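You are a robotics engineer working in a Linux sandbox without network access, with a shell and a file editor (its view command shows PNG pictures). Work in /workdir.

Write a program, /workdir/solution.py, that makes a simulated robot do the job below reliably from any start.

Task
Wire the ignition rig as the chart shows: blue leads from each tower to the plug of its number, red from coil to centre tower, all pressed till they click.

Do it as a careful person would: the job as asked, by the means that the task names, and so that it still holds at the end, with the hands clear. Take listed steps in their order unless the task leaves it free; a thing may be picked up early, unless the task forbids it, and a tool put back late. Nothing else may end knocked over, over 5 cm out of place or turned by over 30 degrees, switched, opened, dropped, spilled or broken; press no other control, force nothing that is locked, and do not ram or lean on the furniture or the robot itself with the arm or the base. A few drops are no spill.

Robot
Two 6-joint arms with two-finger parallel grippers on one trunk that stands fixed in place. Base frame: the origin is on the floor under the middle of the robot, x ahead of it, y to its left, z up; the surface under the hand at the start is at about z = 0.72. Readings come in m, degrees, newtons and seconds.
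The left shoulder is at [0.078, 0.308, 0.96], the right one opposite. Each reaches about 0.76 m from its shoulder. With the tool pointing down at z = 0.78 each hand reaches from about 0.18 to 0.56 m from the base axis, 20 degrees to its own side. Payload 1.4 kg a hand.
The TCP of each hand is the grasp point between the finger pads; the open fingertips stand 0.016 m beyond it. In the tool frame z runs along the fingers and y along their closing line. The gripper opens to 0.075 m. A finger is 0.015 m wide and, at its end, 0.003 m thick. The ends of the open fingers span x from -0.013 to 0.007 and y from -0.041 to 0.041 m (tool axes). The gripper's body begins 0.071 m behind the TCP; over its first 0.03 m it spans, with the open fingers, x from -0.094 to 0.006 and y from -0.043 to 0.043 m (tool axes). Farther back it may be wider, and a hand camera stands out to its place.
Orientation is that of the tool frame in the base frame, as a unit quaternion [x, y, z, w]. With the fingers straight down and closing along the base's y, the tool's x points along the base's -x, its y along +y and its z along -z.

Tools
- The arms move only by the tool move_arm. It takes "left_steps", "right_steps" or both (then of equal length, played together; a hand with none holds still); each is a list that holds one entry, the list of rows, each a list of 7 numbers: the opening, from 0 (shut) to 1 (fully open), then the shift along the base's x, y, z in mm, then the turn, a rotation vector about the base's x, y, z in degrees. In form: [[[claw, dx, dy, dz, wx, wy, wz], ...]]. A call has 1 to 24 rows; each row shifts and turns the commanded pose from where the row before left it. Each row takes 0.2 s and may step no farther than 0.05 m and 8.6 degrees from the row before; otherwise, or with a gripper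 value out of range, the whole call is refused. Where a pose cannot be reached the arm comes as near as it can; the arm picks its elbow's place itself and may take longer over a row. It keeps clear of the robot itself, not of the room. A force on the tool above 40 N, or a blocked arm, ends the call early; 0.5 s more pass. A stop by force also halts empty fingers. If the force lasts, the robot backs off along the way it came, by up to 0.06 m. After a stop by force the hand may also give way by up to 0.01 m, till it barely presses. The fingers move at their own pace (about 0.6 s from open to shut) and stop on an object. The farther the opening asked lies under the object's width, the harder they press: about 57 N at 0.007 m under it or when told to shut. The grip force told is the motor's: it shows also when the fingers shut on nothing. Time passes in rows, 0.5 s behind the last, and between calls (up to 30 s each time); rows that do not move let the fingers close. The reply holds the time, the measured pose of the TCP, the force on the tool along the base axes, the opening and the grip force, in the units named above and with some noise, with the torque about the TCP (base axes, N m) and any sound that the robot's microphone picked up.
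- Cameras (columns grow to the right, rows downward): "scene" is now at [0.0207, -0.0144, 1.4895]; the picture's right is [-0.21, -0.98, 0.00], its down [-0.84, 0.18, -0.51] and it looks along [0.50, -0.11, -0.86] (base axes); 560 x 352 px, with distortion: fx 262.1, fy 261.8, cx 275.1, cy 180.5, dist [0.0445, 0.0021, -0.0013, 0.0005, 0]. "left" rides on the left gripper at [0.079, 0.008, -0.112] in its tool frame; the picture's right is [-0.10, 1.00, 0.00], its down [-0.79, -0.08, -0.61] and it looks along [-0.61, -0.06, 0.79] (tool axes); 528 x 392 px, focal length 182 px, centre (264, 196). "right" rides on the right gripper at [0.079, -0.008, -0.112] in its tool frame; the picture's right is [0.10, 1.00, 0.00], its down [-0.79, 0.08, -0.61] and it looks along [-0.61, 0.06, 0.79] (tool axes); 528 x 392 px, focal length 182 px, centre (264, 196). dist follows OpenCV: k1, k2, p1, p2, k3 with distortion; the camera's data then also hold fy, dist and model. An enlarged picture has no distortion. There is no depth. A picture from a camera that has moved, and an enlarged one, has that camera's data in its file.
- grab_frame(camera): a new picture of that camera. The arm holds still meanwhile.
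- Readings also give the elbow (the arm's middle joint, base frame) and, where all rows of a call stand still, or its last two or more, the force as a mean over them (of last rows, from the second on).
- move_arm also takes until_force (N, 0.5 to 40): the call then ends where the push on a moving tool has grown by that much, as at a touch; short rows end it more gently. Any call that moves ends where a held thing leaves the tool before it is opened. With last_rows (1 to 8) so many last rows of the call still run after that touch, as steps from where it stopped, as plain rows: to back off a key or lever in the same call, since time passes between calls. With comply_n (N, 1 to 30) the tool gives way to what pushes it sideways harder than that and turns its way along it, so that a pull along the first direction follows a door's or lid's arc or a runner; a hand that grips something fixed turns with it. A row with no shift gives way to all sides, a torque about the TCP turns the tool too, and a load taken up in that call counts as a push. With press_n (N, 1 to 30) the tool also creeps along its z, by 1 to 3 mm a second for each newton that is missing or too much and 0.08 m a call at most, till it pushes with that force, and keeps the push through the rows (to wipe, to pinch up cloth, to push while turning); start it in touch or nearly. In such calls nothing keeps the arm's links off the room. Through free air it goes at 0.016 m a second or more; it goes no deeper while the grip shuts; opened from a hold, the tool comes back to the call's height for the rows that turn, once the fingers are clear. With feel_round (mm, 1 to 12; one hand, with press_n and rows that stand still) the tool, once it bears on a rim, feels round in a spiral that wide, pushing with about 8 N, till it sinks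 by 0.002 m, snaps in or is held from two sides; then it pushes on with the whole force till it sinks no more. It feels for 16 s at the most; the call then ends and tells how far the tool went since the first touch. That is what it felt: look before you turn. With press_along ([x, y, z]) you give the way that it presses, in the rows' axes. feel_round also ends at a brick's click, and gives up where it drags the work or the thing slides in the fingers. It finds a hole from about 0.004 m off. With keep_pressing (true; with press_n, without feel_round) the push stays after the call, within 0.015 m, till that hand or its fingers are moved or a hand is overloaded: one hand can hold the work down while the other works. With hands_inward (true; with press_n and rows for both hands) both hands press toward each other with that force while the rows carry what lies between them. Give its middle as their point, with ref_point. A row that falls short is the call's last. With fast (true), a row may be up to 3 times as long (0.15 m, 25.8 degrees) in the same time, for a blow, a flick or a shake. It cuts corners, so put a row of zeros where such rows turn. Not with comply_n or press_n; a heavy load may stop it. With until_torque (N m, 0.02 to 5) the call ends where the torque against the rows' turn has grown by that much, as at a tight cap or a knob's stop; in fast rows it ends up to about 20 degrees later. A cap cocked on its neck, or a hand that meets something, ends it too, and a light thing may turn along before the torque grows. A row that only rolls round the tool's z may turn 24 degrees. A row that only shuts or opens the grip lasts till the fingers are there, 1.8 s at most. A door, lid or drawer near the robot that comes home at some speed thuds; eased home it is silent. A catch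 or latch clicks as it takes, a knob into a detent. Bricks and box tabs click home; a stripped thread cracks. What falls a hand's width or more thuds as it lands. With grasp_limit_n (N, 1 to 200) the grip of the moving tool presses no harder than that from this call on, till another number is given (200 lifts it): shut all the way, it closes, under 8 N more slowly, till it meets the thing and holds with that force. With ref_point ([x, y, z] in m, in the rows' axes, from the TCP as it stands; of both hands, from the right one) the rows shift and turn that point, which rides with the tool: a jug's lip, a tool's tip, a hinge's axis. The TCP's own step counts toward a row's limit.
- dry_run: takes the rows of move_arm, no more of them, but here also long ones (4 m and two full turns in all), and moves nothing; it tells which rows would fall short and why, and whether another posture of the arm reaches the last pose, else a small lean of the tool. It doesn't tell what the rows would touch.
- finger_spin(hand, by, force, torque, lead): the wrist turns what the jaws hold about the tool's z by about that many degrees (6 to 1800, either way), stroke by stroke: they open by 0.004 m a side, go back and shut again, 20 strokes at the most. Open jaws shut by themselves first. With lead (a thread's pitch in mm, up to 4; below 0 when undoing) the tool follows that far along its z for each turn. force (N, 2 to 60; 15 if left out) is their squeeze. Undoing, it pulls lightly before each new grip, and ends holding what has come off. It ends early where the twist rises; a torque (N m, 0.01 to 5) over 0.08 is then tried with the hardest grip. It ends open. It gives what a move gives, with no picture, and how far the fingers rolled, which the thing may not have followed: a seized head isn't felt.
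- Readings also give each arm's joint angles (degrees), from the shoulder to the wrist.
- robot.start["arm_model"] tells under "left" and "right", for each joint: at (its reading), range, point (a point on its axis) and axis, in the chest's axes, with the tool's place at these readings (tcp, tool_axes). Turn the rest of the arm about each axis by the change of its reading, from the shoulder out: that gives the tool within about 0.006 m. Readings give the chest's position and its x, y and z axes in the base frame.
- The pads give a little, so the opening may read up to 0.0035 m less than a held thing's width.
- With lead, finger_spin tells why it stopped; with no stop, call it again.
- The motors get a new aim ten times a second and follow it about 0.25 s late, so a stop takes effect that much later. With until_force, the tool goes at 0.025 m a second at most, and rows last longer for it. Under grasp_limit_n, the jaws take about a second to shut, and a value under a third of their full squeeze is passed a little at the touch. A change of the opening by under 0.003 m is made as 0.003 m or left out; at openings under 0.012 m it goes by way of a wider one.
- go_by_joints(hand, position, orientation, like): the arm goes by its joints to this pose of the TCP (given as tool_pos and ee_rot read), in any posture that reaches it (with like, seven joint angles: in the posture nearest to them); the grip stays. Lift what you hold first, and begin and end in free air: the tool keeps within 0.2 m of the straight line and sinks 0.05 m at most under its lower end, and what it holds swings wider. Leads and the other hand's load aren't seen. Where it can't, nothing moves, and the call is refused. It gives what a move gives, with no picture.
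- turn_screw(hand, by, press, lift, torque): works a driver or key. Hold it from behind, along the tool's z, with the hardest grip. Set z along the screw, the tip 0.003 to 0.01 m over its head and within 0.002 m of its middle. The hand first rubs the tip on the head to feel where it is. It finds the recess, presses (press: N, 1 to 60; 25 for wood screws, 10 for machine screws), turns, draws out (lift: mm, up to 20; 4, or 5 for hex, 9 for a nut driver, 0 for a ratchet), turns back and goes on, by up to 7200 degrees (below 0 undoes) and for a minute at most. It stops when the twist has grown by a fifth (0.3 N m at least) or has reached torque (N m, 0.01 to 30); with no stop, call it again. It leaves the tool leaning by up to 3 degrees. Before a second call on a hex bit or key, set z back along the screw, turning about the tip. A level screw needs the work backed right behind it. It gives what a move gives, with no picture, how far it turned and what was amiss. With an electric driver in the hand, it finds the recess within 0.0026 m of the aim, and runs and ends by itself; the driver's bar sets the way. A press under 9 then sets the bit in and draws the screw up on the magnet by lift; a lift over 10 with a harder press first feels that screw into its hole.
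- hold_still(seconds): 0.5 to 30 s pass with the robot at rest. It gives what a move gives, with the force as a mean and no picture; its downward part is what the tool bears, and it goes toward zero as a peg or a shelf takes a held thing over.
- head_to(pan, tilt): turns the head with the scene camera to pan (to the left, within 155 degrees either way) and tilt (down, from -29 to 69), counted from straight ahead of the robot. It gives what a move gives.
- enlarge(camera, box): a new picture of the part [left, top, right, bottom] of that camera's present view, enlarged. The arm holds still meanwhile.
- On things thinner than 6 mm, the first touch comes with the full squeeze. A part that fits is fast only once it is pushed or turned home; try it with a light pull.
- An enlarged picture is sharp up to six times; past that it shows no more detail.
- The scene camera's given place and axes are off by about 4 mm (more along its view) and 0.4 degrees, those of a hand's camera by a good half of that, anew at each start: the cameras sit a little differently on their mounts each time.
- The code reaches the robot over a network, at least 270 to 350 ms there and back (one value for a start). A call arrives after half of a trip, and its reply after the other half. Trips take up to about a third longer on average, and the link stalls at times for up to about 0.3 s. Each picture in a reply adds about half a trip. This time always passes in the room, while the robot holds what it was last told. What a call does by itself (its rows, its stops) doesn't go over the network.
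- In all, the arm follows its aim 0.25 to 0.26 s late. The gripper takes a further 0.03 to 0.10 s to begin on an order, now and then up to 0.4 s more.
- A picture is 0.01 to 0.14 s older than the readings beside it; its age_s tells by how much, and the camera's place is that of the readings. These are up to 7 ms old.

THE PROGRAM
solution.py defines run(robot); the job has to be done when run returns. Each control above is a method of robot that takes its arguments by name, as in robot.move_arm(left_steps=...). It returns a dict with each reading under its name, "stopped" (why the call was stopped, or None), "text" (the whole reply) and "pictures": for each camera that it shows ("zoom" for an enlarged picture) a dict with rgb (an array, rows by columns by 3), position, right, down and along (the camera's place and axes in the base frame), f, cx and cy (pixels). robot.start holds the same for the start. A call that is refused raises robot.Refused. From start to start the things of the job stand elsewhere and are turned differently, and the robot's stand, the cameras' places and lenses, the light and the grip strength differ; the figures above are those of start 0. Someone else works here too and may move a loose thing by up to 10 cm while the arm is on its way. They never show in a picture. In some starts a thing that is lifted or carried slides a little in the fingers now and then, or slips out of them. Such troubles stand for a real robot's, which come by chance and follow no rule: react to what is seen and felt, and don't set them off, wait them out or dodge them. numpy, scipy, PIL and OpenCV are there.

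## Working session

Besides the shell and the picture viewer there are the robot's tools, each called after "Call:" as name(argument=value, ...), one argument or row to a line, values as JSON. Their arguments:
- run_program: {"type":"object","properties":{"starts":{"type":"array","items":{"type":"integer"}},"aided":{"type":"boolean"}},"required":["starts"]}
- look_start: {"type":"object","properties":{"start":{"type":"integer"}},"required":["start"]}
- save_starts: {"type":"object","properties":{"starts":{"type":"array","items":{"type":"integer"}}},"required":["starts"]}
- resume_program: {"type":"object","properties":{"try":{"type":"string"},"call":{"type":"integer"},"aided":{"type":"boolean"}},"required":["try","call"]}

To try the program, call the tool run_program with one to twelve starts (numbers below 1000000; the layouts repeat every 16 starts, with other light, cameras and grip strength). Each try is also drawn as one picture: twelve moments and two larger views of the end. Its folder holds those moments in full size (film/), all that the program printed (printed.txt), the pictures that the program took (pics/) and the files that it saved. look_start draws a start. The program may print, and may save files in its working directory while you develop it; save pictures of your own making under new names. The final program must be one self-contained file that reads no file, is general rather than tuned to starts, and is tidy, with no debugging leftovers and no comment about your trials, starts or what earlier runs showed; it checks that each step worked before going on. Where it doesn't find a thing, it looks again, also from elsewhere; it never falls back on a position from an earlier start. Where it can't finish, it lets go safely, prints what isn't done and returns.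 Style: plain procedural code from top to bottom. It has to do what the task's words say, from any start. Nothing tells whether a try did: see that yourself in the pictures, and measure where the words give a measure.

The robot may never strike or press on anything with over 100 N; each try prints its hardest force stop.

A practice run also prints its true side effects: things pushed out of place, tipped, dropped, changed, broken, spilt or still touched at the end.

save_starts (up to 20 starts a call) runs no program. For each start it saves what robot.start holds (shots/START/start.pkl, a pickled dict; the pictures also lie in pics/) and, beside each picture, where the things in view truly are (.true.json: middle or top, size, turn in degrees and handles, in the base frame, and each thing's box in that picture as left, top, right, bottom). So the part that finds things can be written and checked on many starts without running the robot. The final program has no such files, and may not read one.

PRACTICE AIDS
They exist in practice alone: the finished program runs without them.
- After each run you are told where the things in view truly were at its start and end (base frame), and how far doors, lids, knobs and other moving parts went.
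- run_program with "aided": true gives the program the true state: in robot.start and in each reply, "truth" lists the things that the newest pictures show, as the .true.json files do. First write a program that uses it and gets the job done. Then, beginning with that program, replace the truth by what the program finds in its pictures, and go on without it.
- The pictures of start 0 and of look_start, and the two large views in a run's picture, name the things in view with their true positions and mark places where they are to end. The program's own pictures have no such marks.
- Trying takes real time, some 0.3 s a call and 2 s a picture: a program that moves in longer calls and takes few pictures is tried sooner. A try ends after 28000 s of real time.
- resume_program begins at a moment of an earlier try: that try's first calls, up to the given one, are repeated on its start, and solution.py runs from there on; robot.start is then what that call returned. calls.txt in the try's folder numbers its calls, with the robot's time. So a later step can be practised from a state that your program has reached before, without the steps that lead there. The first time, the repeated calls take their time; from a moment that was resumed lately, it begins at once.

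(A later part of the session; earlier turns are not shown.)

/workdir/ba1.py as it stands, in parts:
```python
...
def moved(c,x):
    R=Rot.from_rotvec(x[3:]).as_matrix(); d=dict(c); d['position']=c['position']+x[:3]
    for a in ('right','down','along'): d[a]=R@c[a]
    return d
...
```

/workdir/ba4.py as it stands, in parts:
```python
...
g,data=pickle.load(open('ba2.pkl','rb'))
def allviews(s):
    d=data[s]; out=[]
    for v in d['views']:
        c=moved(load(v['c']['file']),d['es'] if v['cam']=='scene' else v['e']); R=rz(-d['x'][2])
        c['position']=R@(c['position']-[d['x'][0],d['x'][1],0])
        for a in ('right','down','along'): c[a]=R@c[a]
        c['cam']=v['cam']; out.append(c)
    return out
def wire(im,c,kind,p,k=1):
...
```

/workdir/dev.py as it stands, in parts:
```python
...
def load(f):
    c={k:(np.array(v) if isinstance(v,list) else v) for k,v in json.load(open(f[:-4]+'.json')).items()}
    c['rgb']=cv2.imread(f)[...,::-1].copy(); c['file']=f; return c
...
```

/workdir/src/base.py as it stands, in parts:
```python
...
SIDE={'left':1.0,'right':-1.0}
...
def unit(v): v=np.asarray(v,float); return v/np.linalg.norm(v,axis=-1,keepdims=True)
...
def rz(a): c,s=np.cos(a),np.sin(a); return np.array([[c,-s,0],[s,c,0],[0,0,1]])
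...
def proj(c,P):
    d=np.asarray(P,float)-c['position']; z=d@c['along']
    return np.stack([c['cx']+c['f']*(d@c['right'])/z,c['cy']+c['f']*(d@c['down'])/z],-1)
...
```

View /workdir/v/a.png

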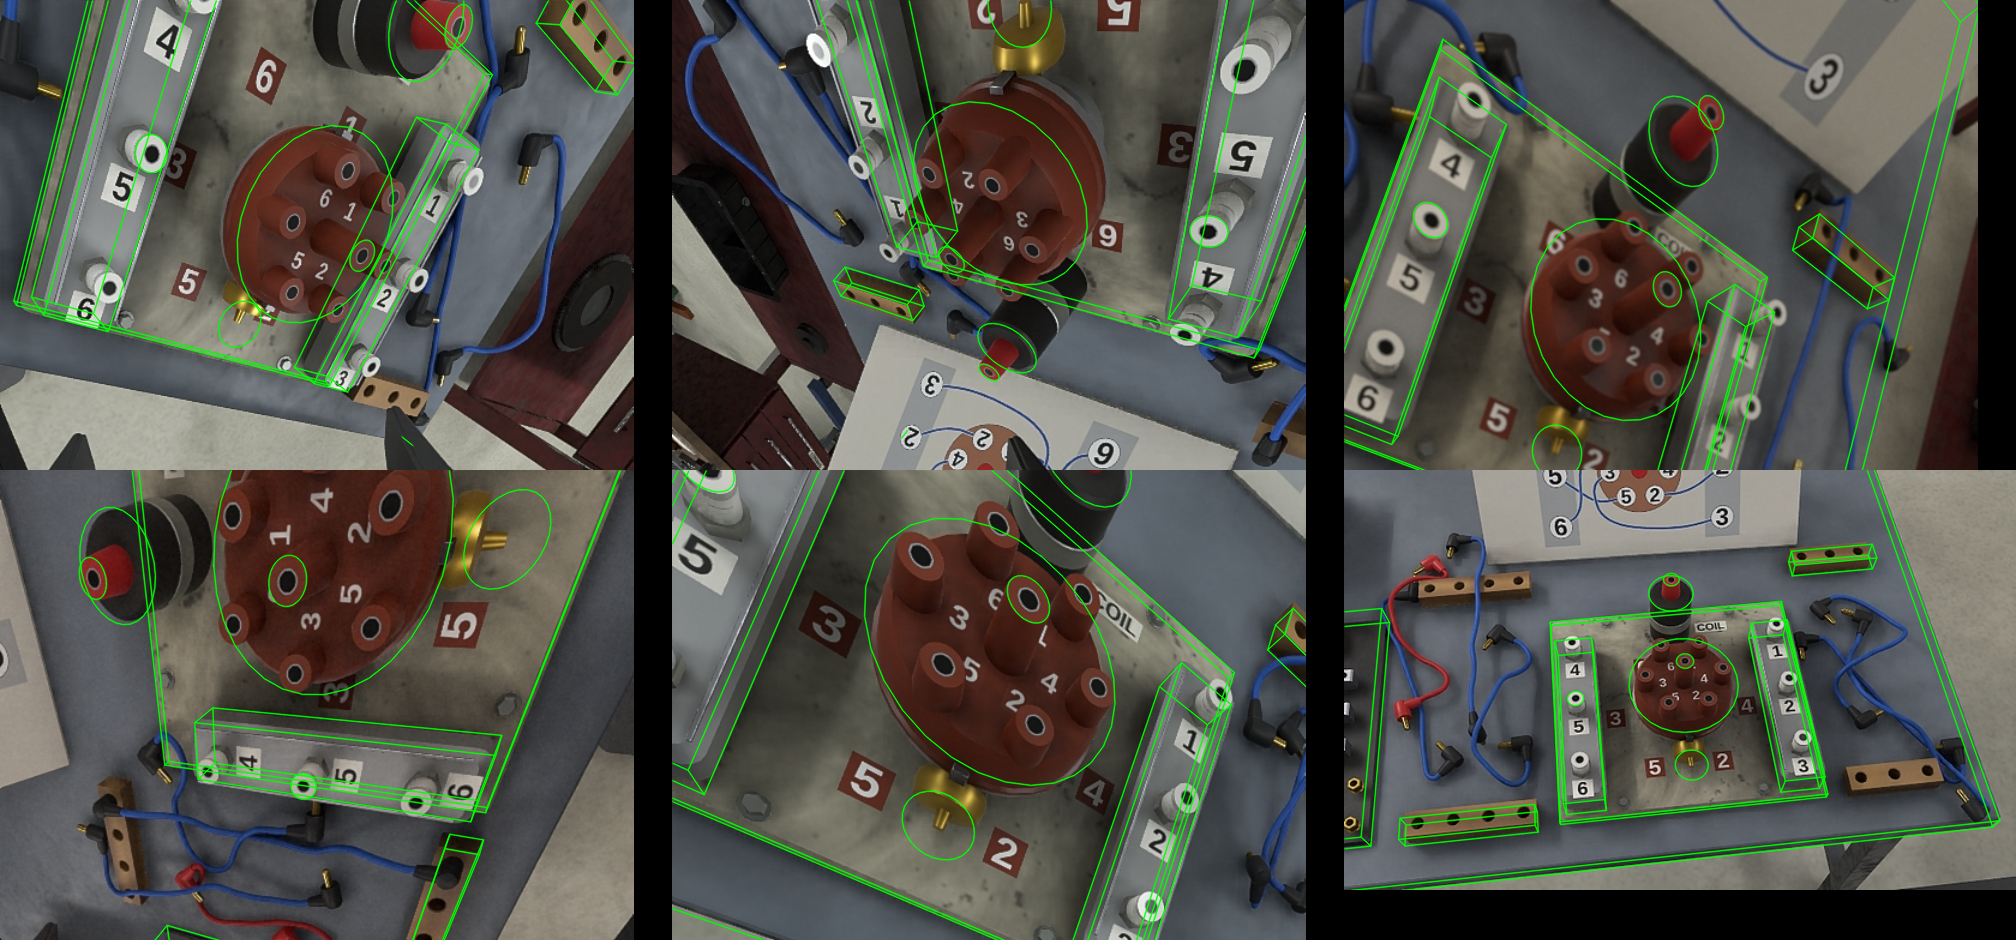

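```bash
cd /workdir
python3 - <<'E'
from ba4 import *
# tracking errors
E=[]
for dr in glob.glob('runs/00[56]_start*'):
    log=pickle.load(open(dr+'/log.pkl','rb')); d=pickle.load(open('shots/%s/start.pkl'%dr.split('start')[1],'rb'))
    cmd={h:np.array(d[h+'_tool_pos']) for h in SIDE}
    for n,name,k,r,last in log:
        if name!='move_arm': continue
        for h in SIDE:
            if h+'_steps' in k:
                a=np.array(k[h+'_steps'][0]); cmd[h]=cmd[h]+a[:,1:4].sum(0)/1000
                if dr.endswith('start8') : print(n,h,len(a),((r[h+'_tool_pos']-cmd[h])*1000).round(1),r[h+'_force'],r['stopped'])
# chart corners, start 6
d=data[6]; f=sorted(glob.glob('runs/005_start6/pics/*scene.png'))[-1]; c=load(f)
K=np.array([[c['f'],0,c['cx']],[0,c['fy'],c['cy']],[0,0,1]]); im=cv2.undistort(c['rgb'][...,::-1],K,c['dist']); c=moved(c,d['es'])
im=cv2.resize(im,None,fx=3,fy=3,interpolation=cv2.INTER_CUBIC)
wire(im,c,'box',(-0.1,0.14,-0.4,0.4,0.88,0.9),3)
R=rz(-d['x'][2]); c['position']=R@(c['position']-[d['x'][0],d['x'][1],0])
wire(im,c,'box',(0.2,0.5,0.46,1.0,0.72,0.95),3);wire(im,c,'box',(-0.05,0.15,0.5,0.9,0.72,0.84),3)
for lean in (0.2,0.4):
  A=np.array([0.255,0.21,0.72]);B=np.array([0.305,-0.21,0.72]); n=unit(np.cross(A-B,[0,0,1])); up=(n*np.sin(lean)+[0,0,np.cos(lean)])*0.3
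  cv2.polylines(im,[((proj(c,np.array([A,B,B+up,A+up]))+.5)*3).astype(np.int32)],True,(0,0,255),1)
cv2.imwrite('v/a.png',im)
E
```

```text
1 left 7 [-0.9  2.  -0.8] [3.0, 3.9, 1.3] None
1 right 7 [-1.1 -1.6 -1.4] [0.1, -0.5, -2.5] None
9 left 16 [2.9 3.8 0.4] [-10.7, -1.4, -4.3] None
10 left 2 [3.1 2.3 0.6] [-9.1, -1.1, -3.6] None
12 left 8 [-3.9 -1.5 -3.5] [7.4, -5.8, 6.6] None
13 left 2 [-1.4 -0.5 -3.3] [7.4, -5.6, 5.7] None
15 left 9 [-1.  -4.7 -1.2] [0.6, -4.7, 2.5] None
16 left 2 [ 0.1 -3.7 -0.5] [0.4, -1.7, -0.1] None
18 left 11 [ 0.6  4.7 -6. ] [4.8, -0.9, 2.7] None
19 left 2 [ 1.2  2.1 -2.3] [0.9, -0.8, 0.7] None
21 left 11 [-2.8 -4.7 -4. ] [-0.1, 8.3, -2.3] None
22 left 2 [-1.6 -2.5 -0.6] [1.3, 6.8, -1.5] None
24 left 24 [1.4 1.5 0.8] [4.1, 3.8, 2.1] None
25 left 3 [0.2 3.  0.4] [2.4, 5.5, 1.7] None
26 right 11 [-1.6 -5.8 -3.5] [3.7, -1.9, 3.2] None
27 right 2 [ 0.3 -4.1 -1. ] [4.6, -2.7, 3.0] None
29 right 13 [ 2.2 -1.9 -1.4] [-7.0, 2.0, -2.2] None
30 right 2 [ 0.6 -1.7 -1.4] [1.5, 0.5, 2.1] None
32 right 21 [-0.9  1.4 -1. ] [-3.2, -1.0, -3.5] None
33 right 2 [0.7 1.  0.4] [-4.9, -0.4, -4.7] None
35 right 9 [-5.2 -0.6  0.5] [-0.1, 0.2, 3.4] None
36 right 2 [-2.4 -1.1  1.3] [0.1, -1.0, 2.6] None
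38 right 6 [-1.7 -6.5 -4.1] [5.9, 3.1, 1.4] None
39 right 2 [-0.1 -2.2 -0.8] [6.0, 3.3, 1.4] None
41 right 14 [ 3.7 -0.5  0.3] [-3.0, 4.1, -2.9] None
```

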